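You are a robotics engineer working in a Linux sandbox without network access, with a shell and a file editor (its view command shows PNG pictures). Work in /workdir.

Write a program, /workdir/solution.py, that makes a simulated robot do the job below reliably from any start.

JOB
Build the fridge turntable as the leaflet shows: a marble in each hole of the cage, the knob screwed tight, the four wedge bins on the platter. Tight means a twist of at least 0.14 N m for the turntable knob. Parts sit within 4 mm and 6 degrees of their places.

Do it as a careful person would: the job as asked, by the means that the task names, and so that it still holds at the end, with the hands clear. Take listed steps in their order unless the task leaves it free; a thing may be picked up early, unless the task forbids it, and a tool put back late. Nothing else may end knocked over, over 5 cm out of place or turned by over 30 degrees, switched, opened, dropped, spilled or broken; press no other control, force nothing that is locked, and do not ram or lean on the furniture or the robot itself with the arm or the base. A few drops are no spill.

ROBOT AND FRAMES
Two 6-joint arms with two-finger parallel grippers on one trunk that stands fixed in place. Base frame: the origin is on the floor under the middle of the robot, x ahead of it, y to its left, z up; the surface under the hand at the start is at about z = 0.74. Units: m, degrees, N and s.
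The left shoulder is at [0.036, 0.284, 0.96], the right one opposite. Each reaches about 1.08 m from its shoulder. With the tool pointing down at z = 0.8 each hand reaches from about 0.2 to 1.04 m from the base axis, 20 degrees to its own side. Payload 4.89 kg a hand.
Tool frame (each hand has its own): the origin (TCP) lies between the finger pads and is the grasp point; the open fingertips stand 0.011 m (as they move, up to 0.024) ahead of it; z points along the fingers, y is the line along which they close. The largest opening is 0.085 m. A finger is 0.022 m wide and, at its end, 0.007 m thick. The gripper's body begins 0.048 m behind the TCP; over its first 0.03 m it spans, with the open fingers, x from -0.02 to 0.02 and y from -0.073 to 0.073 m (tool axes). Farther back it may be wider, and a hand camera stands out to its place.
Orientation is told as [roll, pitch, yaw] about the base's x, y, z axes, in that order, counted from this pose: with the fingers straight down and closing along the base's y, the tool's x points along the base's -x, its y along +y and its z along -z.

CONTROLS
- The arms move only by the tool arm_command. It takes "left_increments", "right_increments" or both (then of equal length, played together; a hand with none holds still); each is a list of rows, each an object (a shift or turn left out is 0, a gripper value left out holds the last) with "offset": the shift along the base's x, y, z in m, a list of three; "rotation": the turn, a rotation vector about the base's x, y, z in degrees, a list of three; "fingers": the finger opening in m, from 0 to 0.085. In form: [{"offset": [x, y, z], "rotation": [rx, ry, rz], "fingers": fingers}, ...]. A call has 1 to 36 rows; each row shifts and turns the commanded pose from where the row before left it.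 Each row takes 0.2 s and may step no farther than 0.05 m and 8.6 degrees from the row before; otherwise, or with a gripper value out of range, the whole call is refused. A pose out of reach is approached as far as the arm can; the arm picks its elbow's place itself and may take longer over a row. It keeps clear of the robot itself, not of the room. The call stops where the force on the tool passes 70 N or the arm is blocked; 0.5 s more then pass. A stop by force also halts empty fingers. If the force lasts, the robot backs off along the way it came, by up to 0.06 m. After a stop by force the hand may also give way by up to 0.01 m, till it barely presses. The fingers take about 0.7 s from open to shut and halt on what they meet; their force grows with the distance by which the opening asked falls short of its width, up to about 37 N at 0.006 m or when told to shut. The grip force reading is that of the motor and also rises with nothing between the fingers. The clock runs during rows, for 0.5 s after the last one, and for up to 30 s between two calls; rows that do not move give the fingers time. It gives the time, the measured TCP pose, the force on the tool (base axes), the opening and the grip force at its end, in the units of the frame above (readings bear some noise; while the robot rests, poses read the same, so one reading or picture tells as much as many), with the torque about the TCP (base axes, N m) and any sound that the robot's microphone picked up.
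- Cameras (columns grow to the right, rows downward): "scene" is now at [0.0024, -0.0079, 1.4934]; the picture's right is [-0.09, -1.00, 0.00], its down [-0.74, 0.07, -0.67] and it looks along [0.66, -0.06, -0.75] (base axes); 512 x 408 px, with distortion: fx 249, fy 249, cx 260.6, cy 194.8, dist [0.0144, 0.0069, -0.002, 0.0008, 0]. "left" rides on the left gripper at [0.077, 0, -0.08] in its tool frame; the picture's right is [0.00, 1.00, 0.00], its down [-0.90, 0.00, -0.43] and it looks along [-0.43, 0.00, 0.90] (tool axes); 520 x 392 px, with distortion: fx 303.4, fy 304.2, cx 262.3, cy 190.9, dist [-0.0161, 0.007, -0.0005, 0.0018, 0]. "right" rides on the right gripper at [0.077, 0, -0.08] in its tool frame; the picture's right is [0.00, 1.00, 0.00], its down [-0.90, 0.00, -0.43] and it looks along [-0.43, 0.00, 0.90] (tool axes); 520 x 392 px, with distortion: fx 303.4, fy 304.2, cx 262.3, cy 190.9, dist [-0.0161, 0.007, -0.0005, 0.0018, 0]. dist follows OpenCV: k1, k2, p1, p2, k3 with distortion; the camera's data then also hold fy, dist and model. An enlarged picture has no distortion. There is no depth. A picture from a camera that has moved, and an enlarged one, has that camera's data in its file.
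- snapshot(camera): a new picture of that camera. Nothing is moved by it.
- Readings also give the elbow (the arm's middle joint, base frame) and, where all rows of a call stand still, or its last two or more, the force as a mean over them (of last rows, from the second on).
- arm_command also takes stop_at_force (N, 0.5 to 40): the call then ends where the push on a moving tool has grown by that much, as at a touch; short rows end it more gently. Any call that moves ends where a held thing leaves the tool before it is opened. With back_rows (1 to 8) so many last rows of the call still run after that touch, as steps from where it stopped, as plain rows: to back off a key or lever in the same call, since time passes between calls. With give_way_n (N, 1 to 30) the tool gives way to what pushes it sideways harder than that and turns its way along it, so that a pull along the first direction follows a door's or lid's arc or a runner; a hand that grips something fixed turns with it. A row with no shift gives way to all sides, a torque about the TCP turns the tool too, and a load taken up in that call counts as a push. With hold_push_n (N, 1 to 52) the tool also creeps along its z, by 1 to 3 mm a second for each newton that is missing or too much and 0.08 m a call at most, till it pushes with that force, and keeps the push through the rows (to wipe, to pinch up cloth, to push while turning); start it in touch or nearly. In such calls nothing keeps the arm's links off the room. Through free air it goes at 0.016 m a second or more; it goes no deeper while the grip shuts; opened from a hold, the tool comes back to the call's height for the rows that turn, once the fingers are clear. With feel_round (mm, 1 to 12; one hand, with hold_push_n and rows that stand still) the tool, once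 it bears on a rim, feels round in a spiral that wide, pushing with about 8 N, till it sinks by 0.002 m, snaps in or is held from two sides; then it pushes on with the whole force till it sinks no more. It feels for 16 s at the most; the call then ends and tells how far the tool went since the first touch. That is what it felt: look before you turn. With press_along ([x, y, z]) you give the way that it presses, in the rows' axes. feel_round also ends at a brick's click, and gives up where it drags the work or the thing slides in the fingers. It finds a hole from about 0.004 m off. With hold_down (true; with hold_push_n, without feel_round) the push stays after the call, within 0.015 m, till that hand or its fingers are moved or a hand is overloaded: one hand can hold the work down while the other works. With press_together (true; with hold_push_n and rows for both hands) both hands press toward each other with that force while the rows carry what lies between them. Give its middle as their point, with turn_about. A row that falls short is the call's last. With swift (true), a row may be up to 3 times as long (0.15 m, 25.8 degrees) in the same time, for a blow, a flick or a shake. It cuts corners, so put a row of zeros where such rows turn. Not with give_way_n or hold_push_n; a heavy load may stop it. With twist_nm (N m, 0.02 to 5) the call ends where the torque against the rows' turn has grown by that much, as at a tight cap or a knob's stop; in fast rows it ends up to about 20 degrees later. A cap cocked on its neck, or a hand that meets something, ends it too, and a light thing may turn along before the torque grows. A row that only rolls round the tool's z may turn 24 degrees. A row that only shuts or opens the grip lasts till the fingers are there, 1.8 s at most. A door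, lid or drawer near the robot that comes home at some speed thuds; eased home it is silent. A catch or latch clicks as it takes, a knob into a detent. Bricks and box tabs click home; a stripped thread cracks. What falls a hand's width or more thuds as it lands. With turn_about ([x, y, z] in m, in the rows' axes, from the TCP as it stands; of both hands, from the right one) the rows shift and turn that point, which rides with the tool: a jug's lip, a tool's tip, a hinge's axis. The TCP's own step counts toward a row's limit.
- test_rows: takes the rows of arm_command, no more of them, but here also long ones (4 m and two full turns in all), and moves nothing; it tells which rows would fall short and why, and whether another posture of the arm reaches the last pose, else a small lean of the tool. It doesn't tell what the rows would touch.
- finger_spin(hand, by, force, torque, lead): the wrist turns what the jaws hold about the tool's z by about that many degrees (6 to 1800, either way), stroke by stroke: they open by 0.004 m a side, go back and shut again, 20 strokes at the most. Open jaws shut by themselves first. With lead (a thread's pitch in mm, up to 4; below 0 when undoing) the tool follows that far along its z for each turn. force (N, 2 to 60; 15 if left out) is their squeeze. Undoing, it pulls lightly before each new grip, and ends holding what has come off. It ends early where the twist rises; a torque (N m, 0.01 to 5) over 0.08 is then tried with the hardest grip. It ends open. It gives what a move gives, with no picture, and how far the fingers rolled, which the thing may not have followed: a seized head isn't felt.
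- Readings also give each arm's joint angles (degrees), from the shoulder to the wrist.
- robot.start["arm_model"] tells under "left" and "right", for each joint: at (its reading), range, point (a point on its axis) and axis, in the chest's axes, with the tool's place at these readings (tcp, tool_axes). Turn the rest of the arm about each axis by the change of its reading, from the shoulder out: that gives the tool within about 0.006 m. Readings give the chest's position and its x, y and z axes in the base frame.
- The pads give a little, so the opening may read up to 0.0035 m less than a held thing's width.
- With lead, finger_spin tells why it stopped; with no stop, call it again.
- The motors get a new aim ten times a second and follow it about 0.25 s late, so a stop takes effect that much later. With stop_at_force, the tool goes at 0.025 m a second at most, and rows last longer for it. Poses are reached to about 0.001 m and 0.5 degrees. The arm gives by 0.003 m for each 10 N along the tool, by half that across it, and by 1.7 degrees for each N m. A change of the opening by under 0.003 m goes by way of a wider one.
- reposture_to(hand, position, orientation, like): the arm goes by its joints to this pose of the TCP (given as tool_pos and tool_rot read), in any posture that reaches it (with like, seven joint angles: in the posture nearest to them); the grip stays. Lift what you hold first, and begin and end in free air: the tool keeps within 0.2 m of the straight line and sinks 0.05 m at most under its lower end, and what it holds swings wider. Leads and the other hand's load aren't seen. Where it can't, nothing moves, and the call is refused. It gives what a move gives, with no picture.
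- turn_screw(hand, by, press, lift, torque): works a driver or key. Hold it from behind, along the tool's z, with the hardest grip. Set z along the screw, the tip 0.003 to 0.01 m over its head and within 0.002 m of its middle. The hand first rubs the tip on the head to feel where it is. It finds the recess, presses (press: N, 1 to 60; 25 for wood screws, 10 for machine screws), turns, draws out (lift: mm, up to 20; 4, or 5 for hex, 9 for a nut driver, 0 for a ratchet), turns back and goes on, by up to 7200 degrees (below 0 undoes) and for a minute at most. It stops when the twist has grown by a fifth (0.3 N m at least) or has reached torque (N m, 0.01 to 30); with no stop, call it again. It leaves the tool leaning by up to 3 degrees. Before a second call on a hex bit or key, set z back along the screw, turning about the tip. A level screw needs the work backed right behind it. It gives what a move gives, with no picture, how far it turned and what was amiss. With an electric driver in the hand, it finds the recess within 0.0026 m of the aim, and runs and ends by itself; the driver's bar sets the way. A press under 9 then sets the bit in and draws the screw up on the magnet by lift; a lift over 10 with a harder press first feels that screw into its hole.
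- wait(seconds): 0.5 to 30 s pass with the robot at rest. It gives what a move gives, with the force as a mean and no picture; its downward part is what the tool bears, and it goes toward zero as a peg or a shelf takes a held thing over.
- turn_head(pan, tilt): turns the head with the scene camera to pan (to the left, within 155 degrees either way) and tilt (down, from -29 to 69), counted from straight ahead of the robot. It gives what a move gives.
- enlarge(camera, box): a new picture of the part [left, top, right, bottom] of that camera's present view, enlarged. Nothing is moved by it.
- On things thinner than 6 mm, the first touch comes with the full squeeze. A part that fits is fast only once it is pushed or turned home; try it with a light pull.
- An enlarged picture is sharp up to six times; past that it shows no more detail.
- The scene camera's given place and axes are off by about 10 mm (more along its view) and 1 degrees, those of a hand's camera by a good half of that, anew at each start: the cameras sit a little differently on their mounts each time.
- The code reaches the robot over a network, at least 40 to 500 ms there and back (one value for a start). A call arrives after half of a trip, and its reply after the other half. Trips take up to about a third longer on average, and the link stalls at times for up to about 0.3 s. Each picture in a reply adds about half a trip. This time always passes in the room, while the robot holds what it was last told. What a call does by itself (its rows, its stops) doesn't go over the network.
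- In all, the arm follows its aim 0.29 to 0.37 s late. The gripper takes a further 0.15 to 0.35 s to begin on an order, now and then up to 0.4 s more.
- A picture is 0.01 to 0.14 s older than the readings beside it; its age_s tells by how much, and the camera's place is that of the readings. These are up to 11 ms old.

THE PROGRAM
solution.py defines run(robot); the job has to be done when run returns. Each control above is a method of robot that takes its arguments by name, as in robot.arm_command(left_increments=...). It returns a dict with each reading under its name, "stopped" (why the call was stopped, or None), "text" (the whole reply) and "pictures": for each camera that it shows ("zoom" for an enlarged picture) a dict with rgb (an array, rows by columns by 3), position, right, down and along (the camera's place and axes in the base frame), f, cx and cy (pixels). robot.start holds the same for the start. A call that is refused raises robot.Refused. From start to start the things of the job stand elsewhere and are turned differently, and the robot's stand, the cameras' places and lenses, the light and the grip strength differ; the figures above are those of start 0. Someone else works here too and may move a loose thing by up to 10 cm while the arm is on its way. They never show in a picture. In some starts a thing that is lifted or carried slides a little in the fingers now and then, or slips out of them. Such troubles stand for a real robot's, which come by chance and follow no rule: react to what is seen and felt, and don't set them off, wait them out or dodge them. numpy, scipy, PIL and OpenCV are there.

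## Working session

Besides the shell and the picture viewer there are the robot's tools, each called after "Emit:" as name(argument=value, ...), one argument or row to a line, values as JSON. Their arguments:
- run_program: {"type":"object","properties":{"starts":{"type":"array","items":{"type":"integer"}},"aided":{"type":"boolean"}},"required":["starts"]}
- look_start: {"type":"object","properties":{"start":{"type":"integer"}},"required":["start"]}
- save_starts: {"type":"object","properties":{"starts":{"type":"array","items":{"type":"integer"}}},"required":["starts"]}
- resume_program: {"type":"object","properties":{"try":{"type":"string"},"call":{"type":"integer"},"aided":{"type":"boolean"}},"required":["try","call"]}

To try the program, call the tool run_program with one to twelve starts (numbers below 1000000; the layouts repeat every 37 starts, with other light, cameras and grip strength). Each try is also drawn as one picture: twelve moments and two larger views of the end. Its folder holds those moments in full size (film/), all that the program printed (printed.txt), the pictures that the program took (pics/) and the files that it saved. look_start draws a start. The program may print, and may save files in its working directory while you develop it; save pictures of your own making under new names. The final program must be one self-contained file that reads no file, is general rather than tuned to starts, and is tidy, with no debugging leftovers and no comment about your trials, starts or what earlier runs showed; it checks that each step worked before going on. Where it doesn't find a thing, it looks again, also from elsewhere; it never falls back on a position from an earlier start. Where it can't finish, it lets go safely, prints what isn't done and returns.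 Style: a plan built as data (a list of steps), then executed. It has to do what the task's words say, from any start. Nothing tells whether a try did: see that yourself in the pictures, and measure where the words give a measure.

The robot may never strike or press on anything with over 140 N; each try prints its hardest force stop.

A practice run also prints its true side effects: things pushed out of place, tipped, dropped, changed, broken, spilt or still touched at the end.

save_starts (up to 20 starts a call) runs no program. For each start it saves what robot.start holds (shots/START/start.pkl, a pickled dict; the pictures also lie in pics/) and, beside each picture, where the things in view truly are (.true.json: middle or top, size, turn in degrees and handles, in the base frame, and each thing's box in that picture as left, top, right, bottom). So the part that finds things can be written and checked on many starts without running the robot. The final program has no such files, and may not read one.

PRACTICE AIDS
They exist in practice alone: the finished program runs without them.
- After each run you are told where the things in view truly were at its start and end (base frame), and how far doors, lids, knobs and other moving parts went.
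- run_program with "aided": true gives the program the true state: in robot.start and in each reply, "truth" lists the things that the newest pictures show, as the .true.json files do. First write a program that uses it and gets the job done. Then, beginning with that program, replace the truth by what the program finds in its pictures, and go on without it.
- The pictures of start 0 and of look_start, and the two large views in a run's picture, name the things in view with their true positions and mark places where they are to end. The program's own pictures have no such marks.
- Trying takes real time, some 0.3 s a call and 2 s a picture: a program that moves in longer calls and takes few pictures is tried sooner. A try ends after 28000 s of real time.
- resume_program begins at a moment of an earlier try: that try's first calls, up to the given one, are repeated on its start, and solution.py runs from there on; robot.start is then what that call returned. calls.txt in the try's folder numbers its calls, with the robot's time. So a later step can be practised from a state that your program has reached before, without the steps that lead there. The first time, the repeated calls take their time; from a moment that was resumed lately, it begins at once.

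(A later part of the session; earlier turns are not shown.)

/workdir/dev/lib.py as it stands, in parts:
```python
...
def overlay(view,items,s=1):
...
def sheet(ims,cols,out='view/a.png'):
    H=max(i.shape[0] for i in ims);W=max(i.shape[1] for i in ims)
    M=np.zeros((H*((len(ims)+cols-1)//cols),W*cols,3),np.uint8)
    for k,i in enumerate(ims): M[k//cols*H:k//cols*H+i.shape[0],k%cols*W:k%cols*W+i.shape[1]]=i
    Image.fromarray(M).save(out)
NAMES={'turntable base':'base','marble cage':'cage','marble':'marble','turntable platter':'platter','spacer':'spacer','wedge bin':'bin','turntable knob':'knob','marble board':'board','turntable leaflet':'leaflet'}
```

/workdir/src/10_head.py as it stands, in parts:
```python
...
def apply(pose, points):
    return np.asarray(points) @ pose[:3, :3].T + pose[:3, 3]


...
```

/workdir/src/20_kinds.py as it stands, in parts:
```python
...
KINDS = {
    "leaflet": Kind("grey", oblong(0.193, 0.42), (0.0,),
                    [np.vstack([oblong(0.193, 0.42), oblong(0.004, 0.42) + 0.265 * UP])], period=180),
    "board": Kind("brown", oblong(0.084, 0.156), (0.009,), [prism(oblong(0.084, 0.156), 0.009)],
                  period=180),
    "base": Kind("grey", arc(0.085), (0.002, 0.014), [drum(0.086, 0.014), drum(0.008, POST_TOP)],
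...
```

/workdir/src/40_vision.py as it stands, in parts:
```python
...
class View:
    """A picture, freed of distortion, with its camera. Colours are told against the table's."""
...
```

```bash
cd /workdir && cat src/60_job.py src/90_plan.py
```

```text
# ---------------------------------------------------------------------------------- handling

# For round parts: the height of the pads' lowest corner and of their contact, and the pitches allowed.
ANY_PITCH = (0, -12, 12, -24, 24, -35, 35, -45, 45)
ROUND_GRIPS = {"cage": (0.0085, 0.0135, (35, -35)), "marble": (-0.007, 0.0, ANY_PITCH),
               "platter": (0.026, 0.040, ANY_PITCH[:7]), "spacer": (0.002, 0.007, ANY_PITCH),
               "knob": (0.011, 0.022, ANY_PITCH)}
HOVER = 0.035


def pinch(width, contact_height, pitch):
    """The tool pose, relative to a contact point, that keeps the pads' lowest corner that far below it."""
    sine, cosine = abs(np.sin(np.radians(pitch))), np.cos(np.radians(pitch))
    even = min(contact_height / (sine + cosine), PAD_HALF_WIDTH)
    from_side = np.interp(abs(pitch), (0, 35), (PAD_HALF_WIDTH, even))
    from_tip = (contact_height - from_side * sine) / cosine
    return attitude(0, pitch) @ shift(x=np.sign(pitch) * (PAD_HALF_WIDTH - from_side),
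                                      z=from_tip - fingertip(width))


def grips(thing):
    """The ways to take hold of a thing: tool poses, each with a cost."""
    width = KINDS[thing.kind].width
    if thing.kind == "bin":
        wall = BIN_INSET + BIN_WALL / 2
        sites = [(turn(z=angle - 90) @ shift(y=BIN_RADIUS - BIN_WALL / 2), abs(angle - 45) / 20)
                 for angle in (45, 30, 60)]
        sites += [(shift(0.058, wall), 2.0), (shift(wall, 0.058) @ turn(z=90), 2.0)]
        for (site, cost), yaw, pitch in itertools.product(sites, (0, 180), ANY_PITCH):
            yield (thing.pose @ site @ shift(z=BIN_HEIGHT - 0.011) @ turn(z=yaw) @ pinch(width, 0.015, pitch),
                   cost + abs(pitch) / 20)
        return
    lowest, contact, pitches = ROUND_GRIPS[thing.kind]
    for yaw, pitch in itertools.product(range(0, 360, 12), pitches):
        yield (thing.pose @ shift(z=contact) @ turn(z=yaw) @ pinch(width, contact - lowest, pitch),
               abs(pitch - pitches[0]) / 20)


def crowding(gap):
    """The cost of a pose that leaves this little room."""
    return 8 * max(1 - gap / 0.016, 0) ** 2


class Builder(Bench):
    """Takes parts up and sets them in their places."""

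    def __init__(self, robot):
        super().__init__(robot)
        self.axis = None
        self.setbacks = 0
        self.twist = 0.0

    def seat(self, name):
        return shift(*self.axis[:2], self.table + SEAT[name])

    # ---- choosing

    def best_place(self, arm, load, places, tool, skip=None):
        """Of the (part pose, cost) places, the one that suits a load held so, and its tool pose."""
        name = load.kind
        things = [thing for thing in self.without(skip) if not (thing.fitted and thing.kind in ("cage", "platter"))]
        body = hand_points(round(KINDS[name].width + 0.008, 3))
        options = []
        for place, cost in places:
            goal = place @ (shift(*-load.origin) if name == "marble" else inverse(load.pose))
            above = shift(z=max(self.table + POST_TOP + 0.02 - place[2, 3], 0.03)) @ goal
            if arm.reaches(goal) and arm.reaches(above):
                gap = clearance(apply(shift(z=0.006) @ goal, body), things)
                if gap > 0.002:
                    roll = abs(arm.posture(goal)[1] - arm.posture(tool)[1])
                    options.append((cost + crowding(2 * gap) + roll / 150, place, goal))
        return min(options, key=lambda option: option[0], default=None)

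    def best_grip(self, arm, thing, places):
        """The grip and opening with which this arm can best take the thing to one of the places."""
        things = self.without(thing)
        options = []
        for tool, cost in grips(thing):
            if arm.reaches(tool) and arm.reaches(shift(z=0.08) @ tool):
                for extra, penalty in ((0.016, 0.0), (0.008, 1.0)):
                    opening = round(KINDS[thing.kind].width + extra, 3)
                    gap = clearance(apply(tool, hand_points(opening)), things)
                    if gap > 0.001:
                        roll = abs(arm.posture(tool)[1])
                        options.append((cost + penalty + crowding(gap) + roll / 150, tool, opening))
        best = None
        for cost, tool, opening in sorted(options, key=lambda option: option[0])[:60]:
            if best and cost > best[0] - 0.3:
                break
            place = self.best_place(arm, Thing(thing.kind, inverse(tool) @ thing.pose), places, tool, thing)
            if place and (not best or cost + place[0] < best[0]):
                best = (cost + place[0], tool, opening)
        return best and best[1:]

    def free_places(self, name, near, skip=None):
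        """Places on bare table, in easy reach, where a part can be put down."""
        kind = KINDS[name]
        things = self.without(skip)
        spots = []
        for x, y in itertools.product(np.arange(0.42, 0.85, 0.03), np.arange(-0.54, 0.55, 0.03)):
            middle = np.array([x, y, self.table + 0.004])
            column, row = ((middle[:2] - MAP_CORNER) / MAP_CELL).astype(int)
            reach = int((kind.size + 0.04) / MAP_CELL)
            room = min(clearance(middle + np.outer((0, 0.03), UP), things, 0.2) - kind.size, 0.06)
            if self.axis is not None:
                room = min(room, apart(middle, self.axis) - 0.125 - kind.size)
            if room > 0.02 and self.table_map[row - reach:row + reach, column - reach:column + reach].all():
                far = max(max(apart(middle, arm.root) for arm in self.arms) - 0.8, 0)
                spots.append((apart(middle, near) - 5 * room + far, middle))
        places = []
        for cost, middle in sorted(spots, key=lambda entry: entry[0])[:3]:
            stand = shift(*middle[:2], self.table - kind.corners[:, 2].min())
            for yaw in range(0, 360, 30):
                if name == "marble":
                    places.append((stand @ attitude(yaw), cost))
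                else:
                    awkward = abs(wrap(yaw - 135)) / 90 if name == "bin" else 0.0
                    places.append((stand @ turn(z=yaw) @ shift(*-kind.middle[:2]), cost + awkward))
        return places

    # ---- taking up and putting down

    def take(self, arm, thing, tool, opening):
        name = thing.kind
        self.travel(arm, shift(z=HOVER) @ tool, opening)
        arm.rest()
        seen = thing.pose
        self.measure(self.close_up(arm, thing), thing)
        moved = thing.middle - apply(seen, KINDS[name].middle)
        if np.linalg.norm(moved) > 0.004:
            raise Setback(f"the {name} has moved")
        tool = shift(*moved) @ tool
        arm.settle(shift(z=HOVER) @ tool, 0.001)
        if arm.lower(arm.pose[2, 3] - tool[2, 3], step=0.003) > 0.002:
            raise Setback(f"the fingers met something on the way to the {name}")
        arm.grip(0.0)
        if abs(arm.opening - KINDS[name].width) > min(0.0035, 0.7 * KINDS[name].width):
            arm.grip(opening)
            raise Setback(f"the fingers did not close on the {name}")
        self.things.remove(thing)
        arm.load = Thing(name, inverse(arm.pose) @ thing.pose)
        arm.rise(0.02, step=0.008)

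    def check_hold(self, arm):
        """Measures how the part lies in the fingers now."""
        arm.rest()
        load, tool = arm.load, arm.pose
        held = Thing(load.kind, tool @ load.pose)
        view = self.close_up(arm, held)
        pads = tool @ shift(z=fingertip(arm.opening) - 0.01)
        spans = (0.008, 0.001, 0.008) + ((0, 0, 0) if load.kind == "marble" else (1, 10, 1.5))
        pose, share = fit(view, load.kind, held.pose, spans, pads)
        if share < 0.5:
            raise Setback(f"the {load.kind} lies askew in the fingers")
        load.pose = inverse(tool) @ pose

    def carry(self, arm, places, height):
        """Brings the load to hang exactly `height` over the best of the places, and gives that place."""
        for checks in range(4):
            choice = self.best_place(arm, arm.load, places, arm.aim)
            if not choice:
                raise Setback(f"the {arm.load.kind} cannot be set down as it is held")
            _, place, goal = choice
            goal = shift(z=height) @ goal
            change = np.abs(apply(goal, CUBE * 0.05) - apply(arm.pose, CUBE * 0.05)).max()
            if checks and change < 0.012:
                arm.settle(goal)
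                return place
            self.travel(arm, goal) if change > 0.03 else arm.move(goal, step=0.01)
            self.check_hold(arm)
        raise Setback(f"the {arm.load.kind} does not stay put in the fingers")

    def let_go(self, arm, fitted=False):
        thing = Thing(arm.load.kind, arm.pose @ arm.load.pose, fitted)
        arm.grip(KINDS[thing.kind].width + 0.009)
        arm.rise(0.04, step=0.008)
        self.things.append(thing)
        return thing

    def put_down(self, arm):
        """Sets the load on a free spot of the table."""
        self.carry(arm, self.free_places(arm.load.kind, arm.pose[:3, 3]), 0.025)
        arm.lower(0.028)
        return self.let_go(arm)

    def move_aside(self, arm, thing):
        grip = self.best_grip(arm, thing, self.free_places(thing.kind, thing.middle, thing))
        if not grip:
            raise Setback(f"the {arm.name} hand cannot get at the {thing.kind}")
        self.take(arm, thing, *grip)
        return self.put_down(arm)

    def ready(self, arm):
        if arm.mount_error is None:
            self.calibrate(arm, (self.fitted("cage") or self.find("cage"))[0])
        return arm

    def fetch(self, name, places):
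        """Takes up a loose part so that it can go to one of the places, by way of a nearer spot if need be."""
        found = sorted(self.find(name), key=lambda thing: thing.middle[1])
        thing = found[self.setbacks // 2 % len(found)]
        arm = self.nearest_arm(thing.middle)
        for _ in range(3):
            thing = self.inspect(self.ready(arm), thing)
            grip = self.best_grip(arm, thing, places)
            if grip:
                self.take(arm, thing, *grip)
                return arm
            if self.best_grip(self.other(arm), thing, places):
                arm = self.other(arm)
            else:
                thing = self.move_aside(arm, thing)
        raise Setback(f"neither hand can bring the {name} to its place")

    # ---- the steps

    def get_bearings(self):
        """Surveys the table, calibrates a hand camera on the cage and the head camera on that."""
        head = self.survey()
        rough = [(thing.kind, thing.middle) for thing in self.things if thing.kind in LOOSE_KINDS]
        cage = self.find("cage")[0]
        arm = self.nearest_arm(cage.middle)
        cage = self.inspect(arm, cage)
        self.ready(arm)
        self.table = cage.origin[2]
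        self.things = [thing for thing in self.things if thing.kind != "marble"]
        before = list(self.things)
        base = self.inspect(arm, self.find("base")[0])
        exact = [cage, base] + [thing for thing in self.without(base, *before) if thing.kind != "cage"]
        pairs = []
        for thing in exact:
            alike = [middle for kind, middle in rough if kind == thing.kind and apart(middle, thing.middle) < 0.05]
            if len(alike) == 1:
                pairs.append((alike[0], thing.middle))
        if pairs:
            self.align_head(head, pairs)
        self.survey()
        self.axis = base.origin

    def has_bearings(self):
        return self.axis is not None

    def make_room(self):
        """Moves away the loose parts that would be under the platter or in the fingers' way."""
        for thing in self.crowders():
            arm = self.ready(self.nearest_arm(thing.middle))
            self.move_aside(arm, self.inspect(arm, thing))

    def crowders(self):
        line = self.seat("cage")[None, :3, 3]
        return [thing for name in ("knob", "spacer", "bin") for thing in self.loose(name)
                if thing.distance(line)[0] < 0.122]

    def has_room(self):
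        return not self.crowders()

    def bring_to_post(self, name):
        """Fetches a part and leaves it hanging just over the post's tip."""
        places = [(self.seat(name) @ turn(z=yaw), 0.0) for yaw in range(0, 360, 15)]
        arm = self.fetch(name, places)
        self.carry(arm, places, POST_TOP - SEAT[name] + 0.014)
        return arm

    def height_over_seat(self, arm):
        return (arm.pose @ arm.load.pose)[2, 3] - self.table - SEAT[arm.load.kind]

    def slide_on_post(self, name):
        arm = self.bring_to_post(name)
        for touch in (4, 7, 10):
            arm.lower(self.height_over_seat(arm) + 0.002, touch=touch)
            if self.height_over_seat(arm) < 0.003:
                self.things.remove(self.let_go(arm))
                return
        raise Setback(f"the {name} does not go down the post")

    def watcher(self, height, distance):
        arm = next((arm for arm in self.arms if not self.parked(arm)), None) or self.nearest_arm(self.axis)
        self.look_at(self.ready(arm), np.r_[self.axis[:2], self.table + height], distance)
        return arm

    def see_seated(self, name):
        """Looks whether a part of the stack sits in its place, and notes it if so. Gives the view."""
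        kind = KINDS[name]
        part = Thing(name, self.seat(name), fitted=True)
        view = self.close_up(self.watcher(SEAT[name], 0.2 + 1.3 * kind.size), part)
        part.pose = fit(view, name, part.pose, (0.008, 0.008, 0, 0, 0, kind.period / 2))[0]
        lean = 3 if kind.size > 0.05 else 0
        free, share = fit(view, name, part.pose, (0.002, 0.002, 0.006, lean, lean, lean))
        if share < 0.55 or abs(free[2, 3] - part.origin[2]) > 0.003 or tilt_of(free) > 3:
            return None
        self.things = [thing for thing in self.things if thing.kind != name] + [part]
        if kind.size > 0.05:
            self.axis = part.origin
            self.things = [thing for thing in self.things if thing.kind != "base"]
            self.things.append(Thing("base", shift(*self.axis[:2], self.table), fitted=True))
        return view

    def is_seated(self, name):
        return self.see_seated(name) is not None

    def holes(self):
        return apply(self.fitted("cage")[0].pose, HOLES + MARBLE_RADIUS * UP)

    def set_marble(self, count):
        def places():
            taken = [marble.origin for marble in self.fitted("marble")]
            return [(shift(*hole) @ attitude(bearing(self.axis - hole) + off), abs(off) / 40)
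                    for hole in self.holes() if all(apart(hole, other) > 0.02 for other in taken)
                    for off in (0, -20, 20, -35, 35)]

        arm = self.fetch("marble", places())
        self.carry(arm, places(), 0.03)
        fingers_room = arm.pose[2, 3] - fingertip(arm.opening) - self.table - SEAT["cage"] - 0.0085
        arm.lower(min(self.height_over_seat(arm), fingers_room), step=0.002, touch=3)
        self.things.remove(self.let_go(arm))

    def has_marbles(self, count):
        view = self.see_seated("cage")
        if view is None:
            return False
        self.things = self.without(*self.fitted("marble"))
        for hole in self.holes():
            disc = hole + np.vstack([arc(radius, count=12) for radius in (0.002, 0.005, 0.008)])
            if view.sample(view.colours["blue"], view.project(disc)[None]).mean() > 0.45:
                self.things.append(Thing("marble", shift(*hole), fitted=True))
        return len(self.fitted("marble")) >= count

    def screw_knob(self):
        arm = self.bring_to_post("knob")
        arm.lower(0.018, step=0.0007, touch=3)
        arm.load = None
        for _ in range(5):
            arm.reading = self.robot.finger_spin(hand=arm.name, by=1800, force=20, torque=0.22, lead=THREAD_PITCH_MM)
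            arm.aim = arm.pose
            if arm.reading["stopped"]:
                break
        arm.rise(0.04)

    def knob_is_tight(self):
        return self.is_seated("knob")

    def quarters(self):
        platter = self.fitted("platter")[0].pose @ shift(z=SEAT["bin"] - SEAT["platter"])
        return [platter @ turn(z=yaw) for yaw in (0, 90, 180, 270)]

    def set_bin(self, count):
        free = [Thing("bin", pose) for pose in self.quarters()]
        free = [place for place in free if all(apart(place.middle, other.middle) > 0.04 for other in self.fitted("bin"))]
        places = [(place.pose, 10 * (place.middle[1] - place.middle[0] - self.axis[1] + self.axis[0] + 0.11)) for place in free]
        arm = self.fetch("bin", places)
        self.carry(arm, places, BIN_HEIGHT + 0.012)
        arm.lower(self.height_over_seat(arm) + 0.002, step=0.002)
        if self.height_over_seat(arm) > 0.003:
            raise Setback("the bin does not go down into its quarter")
        self.things.remove(self.let_go(arm))

    def has_bins(self, count):
        platter = self.fitted("platter")[0]
        view = self.close_up(self.watcher(0.06, 0.36), platter, 0.03)
        platter.pose = fit(view, "platter", platter.pose, (0.003, 0.003, 0, 0, 0, 45))[0]
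        self.things = self.without(*self.fitted("bin"))
        for place in self.quarters():
            pose, share = fit(view, "bin", place, (0.004, 0.004, 0.004, 2, 2, 4))
            if share > 0.6:
                self.things.append(Thing("bin", pose, fitted=True))
        return len(self.fitted("bin")) >= count

    def back_off(self):
        """After a setback: puts down what is held and lifts the hands clear."""
        for arm in self.arms:
            if arm.load:
                self.put_down(arm)


# ---------------------------------------------------------------------------------- the plan

@dataclass
class Step:
    title: str
    do: callable
    is_done: callable
    arguments: tuple = ()


PLAN = [
    Step("find the parts", Builder.get_bearings, Builder.has_bearings),
    Step("cage on the post", Builder.slide_on_post, Builder.is_seated, ("cage",)),
    *(Step(f"marble {n} in the cage", Builder.set_marble, Builder.has_marbles, (n,)) for n in range(1, 9)),
    Step("room for the platter", Builder.make_room, Builder.has_room),
    Step("platter on the marbles", Builder.slide_on_post, Builder.is_seated, ("platter",)),
    Step("spacer on the post", Builder.slide_on_post, Builder.is_seated, ("spacer",)),
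    Step("knob screwed tight", Builder.screw_knob, Builder.knob_is_tight),
    *(Step(f"bin {n} on the platter", Builder.set_bin, Builder.has_bins, (n,)) for n in range(1, 5)),
]
ATTEMPTS = 5


def attempt(builder, action, *arguments):
    """Runs an action and gives its result, or None after a setback."""
    try:
        return action(builder, *arguments)
    except (Setback, builder.robot.Refused) as setback:
        print(f"  setback: {setback}")
        return None


def carry_out(builder, step):
    for builder.setbacks in range(ATTEMPTS):
        attempt(builder, step.do, *step.arguments)
        attempt(builder, Builder.back_off)
        if attempt(builder, step.is_done, *step.arguments):
            return True
    return False


def run(robot):
    builder = Builder(robot)
    for index, step in enumerate(PLAN):
        if not carry_out(builder, step):
            print("Not done:", "; ".join(rest.title for rest in PLAN[index:]))
            break
        print("done:", step.title)
    for arm in builder.arms:
        attempt(builder, Builder.park, arm)
```

```bash
cd /workdir && cat dev/debug.py dev/lib.py build.sh; ls runs; ls runs/007_start0
```

```text
# ===== development wrapper
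import pickle as _pk, builtins as _bi, traceback as _tb, time as _time
np.set_printoptions(precision=1,suppress=True,linewidth=200)
_NAMES={'turntable base':'base','marble cage':'cage','marble':'marble','turntable platter':'platter','spacer':'spacer','wedge bin':'bin','turntable knob':'knob','marble board':'board','turntable leaflet':'leaflet'}
_S=dict(n=0,pics=0,clock=0,truth=None,fits=[],lines=[],short=[],states={},builder=None)
def _log(*a):
    _S['lines'].append('[%d %.0fs] '%(_S['n'],_S['clock'])+' '.join(map(str,a)))
def print(*a):
    _log('##',*a)
    if not str(a[0]).startswith('done'): _S['short'].append('[%d] '%_S['n']+' '.join(map(str,a))[:110].strip())
class _Robot:
    def __init__(s,r): s.r=r; s.start=r.start; s.Refused=r.Refused
    def __getattr__(s,k):
        def f(**kw):
            r=getattr(s.r,k)(**kw); _S['n']+=1; _S['clock']=r.get('clock',_S['clock'])
            if r.get('pictures'):
                _S['pics']+=1; _S['truth']=r.get('truth')
                for p in r['pictures'].values(): p['ord']=_S['pics']; p['truth']=r.get('truth')
            else:
                extra=[l[:130] for l in r['text'].split('\n') if not l.startswith(('left_','right_','chest','head','clock','left joints','right joints','waited'))]
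                h=kw.get('hand') or ('left' if 'left_increments' in kw else 'right')
                opts={a:b for a,b in kw.items() if 'incr' not in a}
                if k!='wait' and (extra or opts) or any('sound' in l or 'heard' in l for l in extra): _log('   ',k,h,opts,r[h+'_tool_pos'],r[h+'_tool_rot'],'F',r[h+'_force'],'Tz',r[h+'_ft_torque'][2],'w',r[h+'_width'],extra)
            return r
        return f
_vi=View.__init__
def _vinit(s,p,*a,**k): _vi(s,p,*a,**k); s.ord=p.get('ord'); s.truth=p.get('truth')
View.__init__=_vinit
_fit=fit
def fit(view,name,guess,spans,frame=None):
    p,s=_fit(view,name,guess,spans,frame)
    c=KINDS[name].corners; mid=(c.min(0)+c.max(0))/2; m=apply(p,mid); e=''
    T=[t for t in view.truth or [] if _NAMES.get(t['name'])==name]
    if T:
        t=min(T,key=lambda t:np.linalg.norm(t['centre']-m)); e='ERR %s truetilt %s'%((m-t['centre'])*1000,t['tilt'])+(' yawerr %.1f'%wrap(bearing(p[:3,0])-t['yaw'],KINDS[name].period) if KINDS[name].period else '')
    who=[f.name for f in _tb.extract_stack()[-3:-1]]
    _log('  fit#%d'%len(_S['fits']),'/'.join(who),name,'q %.2f'%s,'at',m*1000,'moved',(m-apply(guess,mid))*1000,'tilt %.1f'%tilt_of(p),e)
    _S['fits'].append(dict(ord=view.ord,cam=view.pose.copy(),tone=view.table_tone,clear=np.packbits(view.clear),name=name,guess=guess,spans=spans,frame=frame,pose=p,q=s,truth=view.truth,who=who))
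    return p,s
_sm=solve_mount
def solve_mount(v,p):
    r=_sm(v,p); _log('  mount',r[0][:3]*1000,r[0][3:].round(2).tolist(),r[1][:3,3]*1000,round(r[2],2),len(v)); return r
_ti=Bench.take_in
def _take_in(s,views):
    _ti(s,views); _log('  things pic',views[0].ord,' '.join('%s(%.0f,%.0f)'%(t.kind[:3],*t.middle[:2]*1000) for t in s.things if not t.fitted))
    _S['fits'].append(dict(ord=views[0].ord,cam=views[0].pose.copy(),tone=views[0].table_tone,clear=np.packbits(views[0].clear),name=None,things=[(t.kind,t.pose) for t in s.things],truth=views[0].truth))
Bench.take_in=_take_in
_tk=Builder.take
def _take(s,arm,thing,tool,opening):
    _log('  take',arm.name,thing.kind,thing.middle*1000,'lean %.0f'%(180-tilt_of(tool)),'posture %.3f %.0f'%arm.posture(tool),'open',opening,'gap %.1f'%(1000*clearance(apply(tool,hand_points(opening)),s.without(thing))))
    _tk(s,arm,thing,tool,opening); _log('  taken w',arm.opening)
Builder.take=_take
_run=run
def run(robot):
    t0=_time.process_time()
    try: _run(_Robot(robot))
    except Exception: _log(_tb.format_exc()); _S['short'].append(_tb.format_exc()[-500:])
    open('log.txt','w').write('\n'.join(_S['lines'])+'\n'); _pk.dump(_S['fits'],open('fits.pkl','wb'))
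    _bi.print(' | '.join(_S['short']),'| pics',_S['pics'],'cpu %.0f'%(_time.process_time()-t0))
import glob,pickle,time,sys
exec(''.join(open(f).read() for f in sorted(glob.glob('/workdir/src/*.py'))))
from PIL import Image
np.set_printoptions(precision=2,suppress=True,linewidth=170)
def overlay(view,items,s=1):
    im=cv2.resize(np.clip(view.rgb*(0.6+0.4*view.clear[...,None])+30*(1-view.clear[...,None]),0,255).astype(np.uint8),None,fx=s,fy=s,interpolation=cv2.INTER_CUBIC)
    for name,pose in items:
        pts=shown_edges(view,name,pose)[0] if len(KINDS[name].edges) else KINDS[name].corners
        for q in view.project(apply(pose,pts)):
            q=((q+0.5)*s-0.5).round().astype(int)
            if 0<=q[0]<im.shape[1] and 0<=q[1]<im.shape[0]:
                if len(KINDS[name].edges): im[q[1],q[0]]=(255,0,255)
                else: cv2.circle(im,tuple(map(int,q)),2,(255,0,0),-1)
    return im
def sheet(ims,cols,out='view/a.png'):
    H=max(i.shape[0] for i in ims);W=max(i.shape[1] for i in ims)
    M=np.zeros((H*((len(ims)+cols-1)//cols),W*cols,3),np.uint8)
    for k,i in enumerate(ims): M[k//cols*H:k//cols*H+i.shape[0],k%cols*W:k%cols*W+i.shape[1]]=i
    Image.fromarray(M).save(out)
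NAMES={'turntable base':'base','marble cage':'cage','marble':'marble','turntable platter':'platter','spacer':'spacer','wedge bin':'bin','turntable knob':'knob','marble board':'board','turntable leaflet':'leaflet'}
#!/bin/sh
# ./build.sh [dev]
cd /workdir; if [ "$1" = dev ]; then cat src/*.py dev/debug.py $2 > solution.py; else cat src/*.py > solution.py; fi; python3 -c "exec(open('solution.py').read())" && wc -l solution.py; date
001_start0
003_start0
004_start0
005_start0
006_start1
006_start11
006_start2
006_start4
006_start5
006_start6
006_start7
006_start8
007_start0
007_start1
007_start5
calls.txt
film
film.png
fits.pkl
log.txt
pics
printed.txt
solution.py
```

```bash
cd /workdir && grep -n "" runs/007_start0/log.txt | tail -70 | cut -c1-260
```

```text
130:[280 504s]     arm_command left {'stop_at_force': 4.0} [1.0179, 0.2058, 0.7698] [-0.1, 24.0, 143.9] F [-0.1, 0.1, -0.4] Tz -0.04 w 0.0357 []
131:[282 507s]   taken w 0.02
132:[286 521s]   fit#83 carry/check_hold marble q 0.67 at [773.8 -89.3 783.2] moved [-6.  -2.2 -6.2] tilt 24.1 ERR [-6.2 -0.3 -5.8] truetilt 25
133:[290 529s]     arm_command left {'stop_at_force': 3} [0.7933, -0.0881, 0.7855] [0.1, -0.1, -174.8] F [0.5, 0.5, -0.3] Tz -0.03 w 0.0202 []
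134:[295 540s]   fit#84 has_marbles/see_seated cage q 0.88 at [726.9 -73.9 759. ] moved [-0.5  0.1  0. ] tilt 0.0 ERR [-0.1 -0.9 -0. ] truetilt 0 yawerr -0.6
135:[295 540s]   fit#85 has_marbles/see_seated cage q 0.87 at [727.  -73.9 758.8] moved [ 0.  -0.  -0.2] tilt 0.1 ERR [-0.  -0.9 -0.2] truetilt 0 yawerr -0.6
136:[295 540s] ## done: marble 8 in the cage
137:[295 540s] ## done: room for the platter
138:[298 544s]   things pic 78 lea(1112,-202) boa(874,-98) bin(930,284) bin(474,-394) bin(824,-472) kno(956,-350) spa(928,-276) pla(692,176) bin(978,94)
139:[299 544s]   fit#87 inspect/measure platter q 0.92 at [691.7 175.9 765. ] moved [-0.3 -0.1  0. ] tilt 0.0 ERR [-0.3 -1.1 -0. ] truetilt 0 yawerr 0.4
140:[299 544s]   take left platter [691.7 175.9 750. ] lean 0 posture 0.568 4 open 0.047 gap 30.0
141:[302 548s]   fit#88 take/measure platter q 0.86 at [692.  176.1 765. ] moved [0.2 0.2 0. ] tilt 0.0 ERR [-0.  -0.9 -0. ] truetilt 0 yawerr 0.4
142:[305 554s]     arm_command left {'stop_at_force': 4.0} [0.6915, 0.1772, 0.7886] [0.2, 0.1, -5.9] F [0.2, -0.9, 0.6] Tz -0.07 w 0.0472 []
143:[307 558s]   taken w 0.031
144:[310 564s]   fit#89 carry/check_hold platter q 0.88 at [726.  -71.4 880.6] moved [ 0.4  0.6 -0.2] tilt 0.2 ERR [ 0.  -0.4 -0.4] truetilt 0 yawerr -0.3
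145:[314 576s]     arm_command left {'stop_at_force': 4} [0.7267, -0.0736, 0.8669] [0.4, 0.2, -24.6] F [-0.9, 0.1, -2.0] Tz 0.02 w 0.0312 ["stopped in row 28 (left hand): the force on the tool changed by as much as was asked; the commanded pose now lies on the
146:[315 583s]     arm_command left {'stop_at_force': 7} [0.7267, -0.0734, 0.8187] [0.2, 0.1, -24.5] F [-1.7, -1.4, 3.0] Tz -0.02 w 0.0312 []
147:[320 591s]   fit#90 is_seated/see_seated platter q 0.94 at [726.7 -74.6 795. ] moved [-0.2 -0.8  0. ] tilt 0.0 ERR [-0.3 -0.6 -0. ] truetilt 0 yawerr 0.4
148:[320 591s]   fit#91 is_seated/see_seated platter q 0.93 at [726.7 -74.6 795.1] moved [-0.   0.   0.1] tilt 0.0 ERR [-0.3 -0.6  0.1] truetilt 0 yawerr 0.3
149:[320 591s] ## done: platter on the marbles
150:[322 601s] ##   setback: the right arm did not get there: it fell short
151:[325 604s]   fit#92 is_seated/see_seated spacer q 0.32 at [727.  -75.1 826. ] moved [ 0.3 -0.5  0. ] tilt 0.0 ERR [-202.   200.9   80. ] truetilt 0
152:[325 604s]   fit#93 is_seated/see_seated spacer q 0.62 at [724.2 -75.6 839.2] moved [-2.8 -0.5 13.3] tilt 0.0 ERR [-204.8  200.4   93.2] truetilt 0
153:[328 608s]   things pic 84 lea(1112,-202) boa(874,-98) bin(930,284) bin(474,-394) bin(824,-472) bin(978,94) kno(956,-350) spa(928,-276)
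154:[329 608s]   fit#95 inspect/measure spacer q 0.88 at [ 929.  -276.3  746. ] moved [ 1.  -0.3  0. ] tilt 0.0 ERR [ 0.  -0.3 -0. ] truetilt 0
155:[329 608s]   take right spacer [ 929.  -276.3  746. ] lean 0 posture 0.772 -1 open 0.044 gap 13.9
156:[332 613s]   fit#96 take/measure spacer q 0.91 at [ 928.7 -276.3  746. ] moved [-0.3  0.   0. ] tilt 0.0 ERR [-0.3 -0.3 -0. ] truetilt 0
157:[334 617s]     arm_command right {'stop_at_force': 4.0} [0.9293, -0.2766, 0.7647] [0.0, -0.2, -0.1] F [-0.5, -0.6, -0.4] Tz 0.01 w 0.045 []
158:[336 621s]   taken w 0.028
159:[339 627s]   fit#97 carry/check_hold spacer q 0.73 at [728.1 -76.2 861.7] moved [ 1.  -0.2 -1. ] tilt 0.5 ERR [ 1.1 -0.2 -1.3] truetilt 0
160:[342 636s]     arm_command right {'stop_at_force': 4} [0.7264, -0.0741, 0.8453] [0.7, -0.6, 14.9] F [0.9, -0.3, 0.1] Tz -0.03 w 0.0275 ["stopped in row 26 (right hand): the force on the tool changed by as much as was asked; the commanded pose now lies on t
161:[347 642s]   fit#98 is_seated/see_seated spacer q 0.81 at [726.  -74.7 826. ] moved [-0.7 -0.1  0. ] tilt 0.0 ERR [-0.  -0.7 -0. ] truetilt 0
162:[347 642s]   fit#99 is_seated/see_seated spacer q 0.93 at [726.2 -74.7 824.6] moved [ 0.2  0.  -1.3] tilt 0.0 ERR [ 0.2 -0.7 -1.4] truetilt 0
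163:[347 642s] ## done: spacer on the post
164:[350 647s]   things pic 89 lea(1112,-202) boa(874,-98) bin(930,284) bin(474,-394) bin(824,-472) bin(978,94) kno(956,-350)
165:[351 647s]   fit#101 inspect/measure knob q 0.60 at [ 955.9 -349.   755. ] moved [-0.1  1.   0. ] tilt 0.0 
166:[351 647s]   take right knob [ 955.9 -349.   762.5] lean 0 posture 0.791 4 open 0.052 gap 30.0
167:[354 651s]   fit#102 take/measure knob q 0.49 at [ 955.9 -349.4  755. ] moved [-0.1 -0.4  0. ] tilt 0.0 
168:[354 651s] ##   setback: the knob does not lie as expected
169:[357 656s]   fit#103 is_seated/see_seated knob q 0.23 at [725.7 -80.5 848. ] moved [-1.  -5.9  0. ] tilt 0.0 
170:[357 656s]   fit#104 is_seated/see_seated knob q 0.25 at [726.6 -79.6 843.1] moved [ 0.9  0.9 -4.9] tilt 0.0 
171:[360 660s]   things pic 93 lea(1112,-202) boa(874,-98) bin(930,284) bin(474,-394) bin(824,-472) bin(978,94) kno(956,-350)
172:[361 660s]   fit#106 inspect/measure knob q 0.57 at [ 955.9 -349.2  755. ] moved [-0.1  0.8  0. ] tilt 0.0 
173:[361 660s]   take right knob [ 955.9 -349.2  762.5] lean 0 posture 0.791 4 open 0.052 gap 30.0
174:[364 665s]   fit#107 take/measure knob q 0.52 at [ 955.9 -349.3  755. ] moved [-0.  -0.2  0. ] tilt 0.0 
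175:[364 665s] ##   setback: the knob does not lie as expected
176:[367 670s]   fit#108 is_seated/see_seated knob q 0.21 at [725.1 -80.5 848. ] moved [-1.6 -5.8  0. ] tilt 0.0 
177:[367 670s]   fit#109 is_seated/see_seated knob q 0.25 at [725.5 -80.1 840.8] moved [ 0.4  0.4 -7.2] tilt 0.0 
178:[370 674s]   things pic 97 lea(1112,-202) boa(874,-98) bin(930,284) bin(474,-394) bin(824,-472) bin(978,94) kno(956,-350)
179:[371 674s]   fit#111 inspect/measure knob q 0.58 at [ 955.9 -349.   755. ] moved [-0.1  1.   0. ] tilt 0.0 
180:[371 674s]   take right knob [ 955.9 -349.   762.5] lean 0 posture 0.791 4 open 0.052 gap 30.0
181:[374 679s]   fit#112 take/measure knob q 0.47 at [ 955.5 -349.7  755. ] moved [-0.4 -0.8  0. ] tilt 0.0 
182:[374 679s] ##   setback: the knob does not lie as expected
183:[377 684s]   fit#113 is_seated/see_seated knob q 0.21 at [724.9 -80.4 848. ] moved [-1.8 -5.8  0. ] tilt 0.0 
184:[377 684s]   fit#114 is_seated/see_seated knob q 0.23 at [724.9 -80.4 845. ] moved [ 0.1  0.  -3. ] tilt 0.0 
185:[380 688s]   things pic 101 lea(1112,-202) boa(874,-98) bin(930,284) bin(474,-394) bin(824,-472) bin(978,94) kno(956,-350)
186:[381 688s]   fit#116 inspect/measure knob q 0.57 at [ 955.8 -349.2  755. ] moved [-0.2  0.8  0. ] tilt 0.0 
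187:[381 688s]   take right knob [ 955.8 -349.2  762.5] lean 0 posture 0.791 4 open 0.052 gap 30.0
188:[384 692s]   fit#117 take/measure knob q 0.48 at [ 955.7 -349.4  755. ] moved [-0.2 -0.2  0. ] tilt 0.0 
189:[384 692s] ##   setback: the knob does not lie as expected
190:[387 698s]   fit#118 is_seated/see_seated knob q 0.21 at [725.  -80.7 848. ] moved [-1.7 -6.1  0. ] tilt 0.0 
191:[387 698s]   fit#119 is_seated/see_seated knob q 0.21 at [725.  -80.5 842. ] moved [-0.   0.2 -6. ] tilt 0.0 
192:[390 702s]   things pic 105 lea(1112,-202) boa(874,-98) bin(930,284) bin(474,-394) bin(824,-472) bin(978,94) kno(956,-350)
193:[391 702s]   fit#121 inspect/measure knob q 0.63 at [ 956.1 -349.4  755. ] moved [0.1 0.6 0. ] tilt 0.0 
194:[391 702s]   take right knob [ 956.1 -349.4  762.5] lean 0 posture 0.791 4 open 0.052 gap 30.0
195:[394 706s]   fit#122 take/measure knob q 0.52 at [ 955.7 -349.5  755. ] moved [-0.5 -0.   0. ] tilt 0.0 
196:[394 706s] ##   setback: the knob does not lie as expected
197:[397 712s]   fit#123 is_seated/see_seated knob q 0.33 at [727.1 -74.4 848. ] moved [0.4 0.2 0. ] tilt 0.0 
198:[397 712s]   fit#124 is_seated/see_seated knob q 0.23 at [726.9 -75.1 848.5] moved [-0.2 -0.7  0.5] tilt 0.0 
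199:[397 712s] ## Not done: knob screwed tight; bin 1 on the platter; bin 2 on the platter; bin 3 on the platter; bin 4 on the platter
```

```bash
cd /workdir && grep -n "fit#" runs/007_start0/log.txt | head -60 | cut -c1-200
```

```text
3:[13 15s]   fit#2 inspect/measure cage q 1.00 at [ 674.7 -287.5  739. ] moved [  0.7   0.5 -10. ] tilt 0.0 ERR [ -1.3   3.5 -10. ] truetilt 0 yawerr -0.3
4:[16 19s]   fit#3 ready/calibrate cage q 0.97 at [ 680.8 -287.3  739.7] moved [-1.2  0.7  0.7] tilt 0.0 ERR [ 4.8  3.7 -9.3] truetilt 0 yawerr -0.4
5:[16 19s]   fit#4 ready/calibrate cage q 0.97 at [ 680.6 -287.3  739.9] moved [-0.2  0.   0.2] tilt 0.2 ERR [ 4.6  3.7 -9.1] truetilt 0 yawerr -0.4
6:[19 25s]   fit#5 ready/calibrate cage q 1.00 at [ 671.7 -294.   739.9] moved [-0.3  0.   1. ] tilt 0.0 ERR [-4.3 -3.  -9.1] truetilt 0 yawerr -0.3
7:[19 25s]   fit#6 ready/calibrate cage q 1.00 at [ 671.7 -293.9  739.8] moved [-0.   0.  -0.1] tilt 0.3 ERR [-4.3 -2.9 -9.2] truetilt 0 yawerr -0.3
8:[22 30s]   fit#7 ready/calibrate cage q 1.00 at [ 674.1 -293.7  738.8] moved [ 0.1  0.3 -0.1] tilt 0.0 ERR [ -1.9  -2.7 -10.2] truetilt 0 yawerr -0.3
9:[22 30s]   fit#8 ready/calibrate cage q 1.00 at [ 674.1 -293.7  738.9] moved [ 0.  -0.   0.1] tilt 0.1 ERR [ -1.9  -2.7 -10.1] truetilt 0 yawerr -0.3
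10:[25 38s]   fit#9 ready/calibrate cage q 1.00 at [ 672.  -287.4  740.3] moved [-0.   0.6  1.3] tilt 0.0 ERR [-4.   3.6 -8.7] truetilt 0 yawerr -0.3
11:[25 38s]   fit#10 ready/calibrate cage q 1.00 at [ 672.  -287.3  740.2] moved [ 0.   0.  -0.1] tilt 0.4 ERR [-4.   3.7 -8.8] truetilt 0 yawerr -0.3
12:[28 43s]   fit#11 ready/calibrate cage q 1.00 at [ 679.4 -290.3  738.8] moved [-0.6 -0.3 -0.2] tilt 0.0 ERR [  3.4   0.7 -10.2] truetilt 0 yawerr -0.4
13:[28 43s]   fit#12 ready/calibrate cage q 1.00 at [ 679.5 -290.3  738.8] moved [0. 0. 0.] tilt 0.2 ERR [  3.5   0.7 -10.2] truetilt 0 yawerr -0.4
14:[31 48s]   fit#13 ready/calibrate cage q 1.00 at [ 680.7 -292.   739.5] moved [0.7 0.  0.5] tilt 0.0 ERR [ 4.7 -1.  -9.5] truetilt 0 yawerr -0.3
15:[31 48s]   fit#14 ready/calibrate cage q 1.00 at [ 680.7 -292.   739.5] moved [ 0. -0. -0.] tilt 0.2 ERR [ 4.7 -1.  -9.5] truetilt 0 yawerr -0.3
18:[35 56s]   fit#16 inspect/measure base q 1.00 at [727.  -74.2 791.5] moved [ 1.  -0.2  0. ] tilt 0.0 ERR [-0.  -0.2 -0.5] truetilt 0
22:[47 68s]   fit#19 inspect/measure cage q 1.00 at [ 676.1 -291.   749. ] moved [0.1 1.  0. ] tilt 0.0 ERR [ 0.1  0.  -0. ] truetilt 0 yawerr -0.3
24:[50 74s]   fit#20 take/measure cage q 0.99 at [ 676.2 -291.1  749. ] moved [ 0.1 -0.1  0. ] tilt 0.0 ERR [ 0.2 -0.1 -0. ] truetilt 0 yawerr -0.2
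27:[59 93s]   fit#21 carry/check_hold cage q 0.89 at [728.6 -71.8 867. ] moved [ 0.6 -0.4  0.2] tilt 0.1 ERR [ 0.6  0.2 -0. ] truetilt 0 yawerr 0.1
31:[69 124s]   fit#22 is_seated/see_seated cage q 0.98 at [727.8 -73.7 759. ] moved [0.8 0.5 0. ] tilt 0.0 ERR [ 0.8 -0.7 -0. ] truetilt 0 yawerr -0.7
32:[69 124s]   fit#23 is_seated/see_seated cage q 0.98 at [727.7 -73.7 759.1] moved [-0.  -0.   0.1] tilt 0.2 ERR [ 0.7 -0.7  0.1] truetilt 0 yawerr -0.7
35:[73 128s]   fit#25 inspect/measure marble q 0.78 at [ 819.2 -330.8  747.5] moved [ 1.2  1.2 -2.5] tilt 0.0 ERR [ 1.2 -0.8 -2.5] truetilt 0
37:[76 134s]   fit#26 take/measure marble q 0.90 at [ 818.4 -330.6  749.8] moved [-0.5  0.1 -0.2] tilt 0.0 ERR [ 0.4 -0.6 -0.2] truetilt 0
40:[83 148s]   fit#27 carry/check_hold marble q 0.82 at [ 678.9 -100.3  786.6] moved [ 2.6  1.7 -3.5] tilt 0.1 ERR [ 2.9  1.7 -3.4] truetilt 1
42:[91 162s]   fit#28 has_marbles/see_seated cage q 0.97 at [727.5 -73.9 759. ] moved [-0.3 -0.2  0. ] tilt 0.0 ERR [ 0.5 -0.9 -0. ] truetilt 0 yawerr -0.7
43:[91 162s]   fit#29 has_marbles/see_seated cage q 0.97 at [727.5 -73.9 758.9] moved [-0. -0. -0.] tilt 0.3 ERR [ 0.5 -0.9 -0.1] truetilt 0 yawerr -0.7
46:[95 166s]   fit#31 inspect/measure marble q 0.85 at [ 877.3 -268.9  745.8] moved [ 1.3 -0.9 -4.2] tilt 0.0 ERR [ 1.3 -0.9 -4.2] truetilt 0
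48:[98 171s]   fit#32 take/measure marble q 0.88 at [ 876.1 -268.3  750. ] moved [-0.7  0.3 -0. ] tilt 0.0 ERR [ 0.1 -0.3 -0. ] truetilt 0
51:[106 188s]   fit#33 carry/check_hold marble q 0.85 at [698.6 -24.3 787.5] moved [ 1.6 -1.1 -3.1] tilt 12.0 ERR [ 1.6 -1.3 -3.5] truetilt 12
53:[116 206s]   fit#34 has_marbles/see_seated cage q 0.96 at [727.5 -73.9 759. ] moved [-0.  0.  0.] tilt 0.0 ERR [ 0.5 -0.9 -0. ] truetilt 0 yawerr -0.7
54:[116 206s]   fit#35 has_marbles/see_seated cage q 0.96 at [727.4 -73.9 759.2] moved [-0.1 -0.   0.2] tilt 0.2 ERR [ 0.4 -0.9  0.2] truetilt 0 yawerr -0.7
57:[120 210s]   fit#37 inspect/measure marble q 0.92 at [ 805.6 -261.9  746.5] moved [ 1.6  0.1 -3.5] tilt 0.0 ERR [ 1.6  0.1 -3.5] truetilt 0
59:[123 216s]   fit#38 take/measure marble q 0.87 at [ 804.6 -262.4  750.1] moved [-0.5 -0.6  0.1] tilt 0.0 ERR [ 0.6 -0.4  0.1] truetilt 0
62:[132 234s]   fit#39 carry/check_hold marble q 0.78 at [ 754.5 -120.1  786.5] moved [-0.9  2.4 -4.5] tilt 11.9 ERR [-1.5  1.9 -4.5] truetilt 12
64:[143 255s]   fit#40 has_marbles/see_seated cage q 0.94 at [727.5 -73.9 759. ] moved [-0.  0.  0.] tilt 0.0 ERR [ 0.5 -0.9 -0. ] truetilt 0 yawerr -0.7
65:[143 255s]   fit#41 has_marbles/see_seated cage q 0.94 at [727.5 -73.9 758.9] moved [-0.  -0.  -0.1] tilt 0.3 ERR [ 0.5 -0.9 -0.1] truetilt 0 yawerr -0.7
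68:[147 258s]   fit#43 inspect/measure marble q 0.88 at [ 816.  -215.6  745.4] moved [-0.   0.4 -4.6] tilt 0.0 ERR [ 1.  -0.6 -4.6] truetilt 0
70:[150 265s]   fit#44 take/measure marble q 0.97 at [ 816.1 -215.1  748.6] moved [ 0.8  0.5 -1.4] tilt 0.0 ERR [ 1.1 -0.1 -1.4] truetilt 0
73:[158 280s]   fit#45 carry/check_hold marble q 0.71 at [ 709.9 -126.8  790.3] moved [-0.6  1.2 -0.8] tilt 0.2 ERR [-0.1  0.2 -0.7] truetilt 1
75:[167 295s]   fit#46 has_marbles/see_seated cage q 0.92 at [727.9 -73.8 759. ] moved [0.4 0.1 0. ] tilt 0.0 ERR [ 0.9 -0.8 -0. ] truetilt 0 yawerr -0.7
76:[167 295s]   fit#47 has_marbles/see_seated cage q 0.92 at [727.9 -73.8 758.9] moved [-0.  -0.  -0.1] tilt 0.2 ERR [ 0.9 -0.8 -0.1] truetilt 0 yawerr -0.7
79:[171 299s]   fit#49 inspect/measure marble q 0.85 at [ 559.6 -117.6  746.3] moved [ 1.6  0.4 -3.7] tilt 0.0 ERR [ 1.6  0.4 -3.7] truetilt 0
81:[174 304s]   fit#50 take/measure marble q 0.93 at [ 558.8 -118.1  749.5] moved [-0.3 -0.4 -0.5] tilt 0.0 ERR [ 0.8 -0.1 -0.5] truetilt 0
84:[182 319s]   fit#51 carry/check_hold marble q 0.92 at [671.  -57.4 789.5] moved [ 1.5 -0.5 -2.6] tilt 0.4 ERR [ 2.  -0.4 -2.5] truetilt 1
85:[185 322s]   fit#52 carry/check_hold marble q 0.67 at [669.3 -57.5 792.8] moved [-0.6  0.2  0.8] tilt 0.1 ERR [ 1.3 -0.5 -2.2] truetilt 0
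87:[196 341s]   fit#53 has_marbles/see_seated cage q 0.92 at [727.4 -73.8 759. ] moved [-0.5  0.   0. ] tilt 0.0 ERR [ 0.4 -0.8 -0. ] truetilt 0 yawerr -0.7
88:[196 341s]   fit#54 has_marbles/see_seated cage q 0.92 at [727.4 -73.8 758.9] moved [-0. -0. -0.] tilt 0.3 ERR [ 0.4 -0.8 -0.1] truetilt 0 yawerr -0.7
91:[200 344s]   fit#56 inspect/measure marble q 0.83 at [873.1 -55.1 759.1] moved [-2.9 -1.1  9.1] tilt 0.0 ERR [ 0.1 -0.1  0.1] truetilt 0
93:[203 350s]   fit#57 take/measure marble q 0.90 at [872.9 -55.2 759.1] moved [-0.2 -0.1  0.2] tilt 0.0 ERR [-0.1 -0.2  0.1] truetilt 0
96:[212 368s]   fit#58 carry/check_hold marble q 0.72 at [741.  -16.3 790.2] moved [ 1.3 -2.1 -2. ] tilt 0.2 ERR [ 1.  -2.3 -1.8] truetilt 1
97:[215 373s]   fit#59 carry/check_hold marble q 0.70 at [740.7 -14.8 791.6] moved [ 0.1  0.3 -0.5] tilt 0.2 ERR [-0.3 -1.8 -2.4] truetilt 1
99:[225 392s]   fit#60 has_marbles/see_seated cage q 0.89 at [727.5 -73.9 759. ] moved [ 0.  -0.1  0. ] tilt 0.0 ERR [ 0.5 -0.9 -0. ] truetilt 0 yawerr -0.7
100:[225 392s]   fit#61 has_marbles/see_seated cage q 0.89 at [727.4 -73.9 759.2] moved [-0.1 -0.   0.2] tilt 0.2 ERR [ 0.4 -0.9  0.2] truetilt 0 yawerr -0.7
103:[229 396s]   fit#63 inspect/measure marble q 0.83 at [977.6 -42.2 748.1] moved [ 1.6  1.8 -1.9] tilt 0.0 ERR [ 1.6 -0.2 -1.9] truetilt 0
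105:[232 401s]   fit#64 take/measure marble q 0.83 at [978.2 -41.3 747.4] moved [ 2.   1.2 -2.6] tilt 0.0 ERR [ 2.2  0.7 -2.6] truetilt 0
108:[241 420s]   fit#65 carry/check_hold marble q 0.82 at [775.4 -44.9 786.5] moved [-0.6 -2.6 -3.1] tilt 24.0 ERR [-0.6 -1.9 -2.5] truetilt 24
110:[251 442s]   fit#66 has_marbles/see_seated cage q 0.86 at [727.4 -74.  759. ] moved [-0.  -0.1  0. ] tilt 0.0 ERR [ 0.4 -1.  -0. ] truetilt 0 yawerr -0.7
111:[251 442s]   fit#67 has_marbles/see_seated cage q 0.86 at [727.4 -74.  759. ] moved [-0. -0.  0.] tilt 0.3 ERR [ 0.4 -1.   0. ] truetilt 0 yawerr -0.7
113:[255 452s]   fit#68 ready/calibrate cage q 0.74 at [729.6 -73.5 760. ] moved [-0.4  0.5  1. ] tilt 0.0 ERR [ 2.6 -0.5  1. ] truetilt 0 yawerr -0.3
114:[255 452s]   fit#69 ready/calibrate cage q 0.73 at [729.6 -73.5 760. ] moved [ 0.1  0.  -0.1] tilt 0.4 ERR [ 2.6 -0.5  1. ] truetilt 0 yawerr -0.4
115:[258 458s]   fit#70 ready/calibrate cage q 0.86 at [727.5 -71.  758.2] moved [-0.5 -1.  -0.8] tilt 0.0 ERR [ 0.5  2.  -0.8] truetilt 0 yawerr -0.2
116:[258 458s]   fit#71 ready/calibrate cage q 0.86 at [727.5 -70.9 758. ] moved [ 0.   0.  -0.1] tilt 0.4 ERR [ 0.5  2.1 -1. ] truetilt 0 yawerr -0.2
```

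```bash
cd /workdir && ls runs/007_start0/pics | head -12; ls runs/007_start0/pics | wc -l; cat runs/007_start0/pics/$(ls runs/007_start0/pics | grep json | grep -v true | tail -1); cat >> dev/lib.py <<'EOF'
import json,os
def load_fits(run):
    F=pickle.load(open(f'/workdir/runs/{run}/fits.pkl','rb'))
    files=sorted(f for f in glob.glob(f'/workdir/runs/{run}/pics/*.png'))
    files=[f for f in files if not os.path.basename(f).startswith('000_')]
    files.sort(key=lambda f:int(os.path.basename(f).split('_')[0]))
    for f in F: f['file']=files[f['ord']-1] if f['ord'] else None
    return F
def view_of(f):
    p=json.load(open(f['file'][:-4]+'.json')); p['rgb']=np.array(Image.open(f['file']).convert('RGB'))
    v=View(p,None,f['tone']); v.pose=f['cam']; v.clear=np.unpackbits(f['clear'])[:v.clear.size].reshape(v.clear.shape).copy(); v.truth=f.get('truth')
    return v
def true_err(f,pose):
    name=f['name']; c=KINDS[name].corners; m=apply(pose,(c.min(0)+c.max(0))/2)
    T=[t for t in f.get('truth') or [] if NAMES.get(t['name'])==name]
    if not T: return None
    t=min(T,key=lambda t:np.linalg.norm(t['centre']-m)); return (m-t['centre'])*1000
EOF
cat > dev/show.py <<'EOF'
import sys; exec(open('/workdir/dev/lib.py').read())
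F=load_fits(sys.argv[1]); cols=int(sys.argv[2]); ims=[]
for a in sys.argv[3:]:
    f=F[int(a)]; v=view_of(f)
    ims.append(overlay(v,[(f['name'],f['pose'])] if f['name'] else f['things']))
    cv2.putText(ims[-1],a,(5,20),0,0.7,(255,0,0),2)
sheet(ims,cols)
EOF
python3 dev/show.py 007_start0 3 101 102 27 83 64 97
```

```text
000_left.json
000_left.png
000_right.json
000_right.png
000_scene.json
000_scene.png
004_scene.json
004_scene.png
005_zoom.json
005_zoom.png
006_zoom.json
006_zoom.png
222
{"position": [0.6918, -0.0803, 1.048], "right": [-0.2932, 0.956, -0.0002], "down": [0.9102, 0.2793, 0.3061], "along": [0.2927, 0.0895, -0.952], "f": 1089.4, "cx": 265.0, "cy": 347.9, "age_s": 0.136}
```

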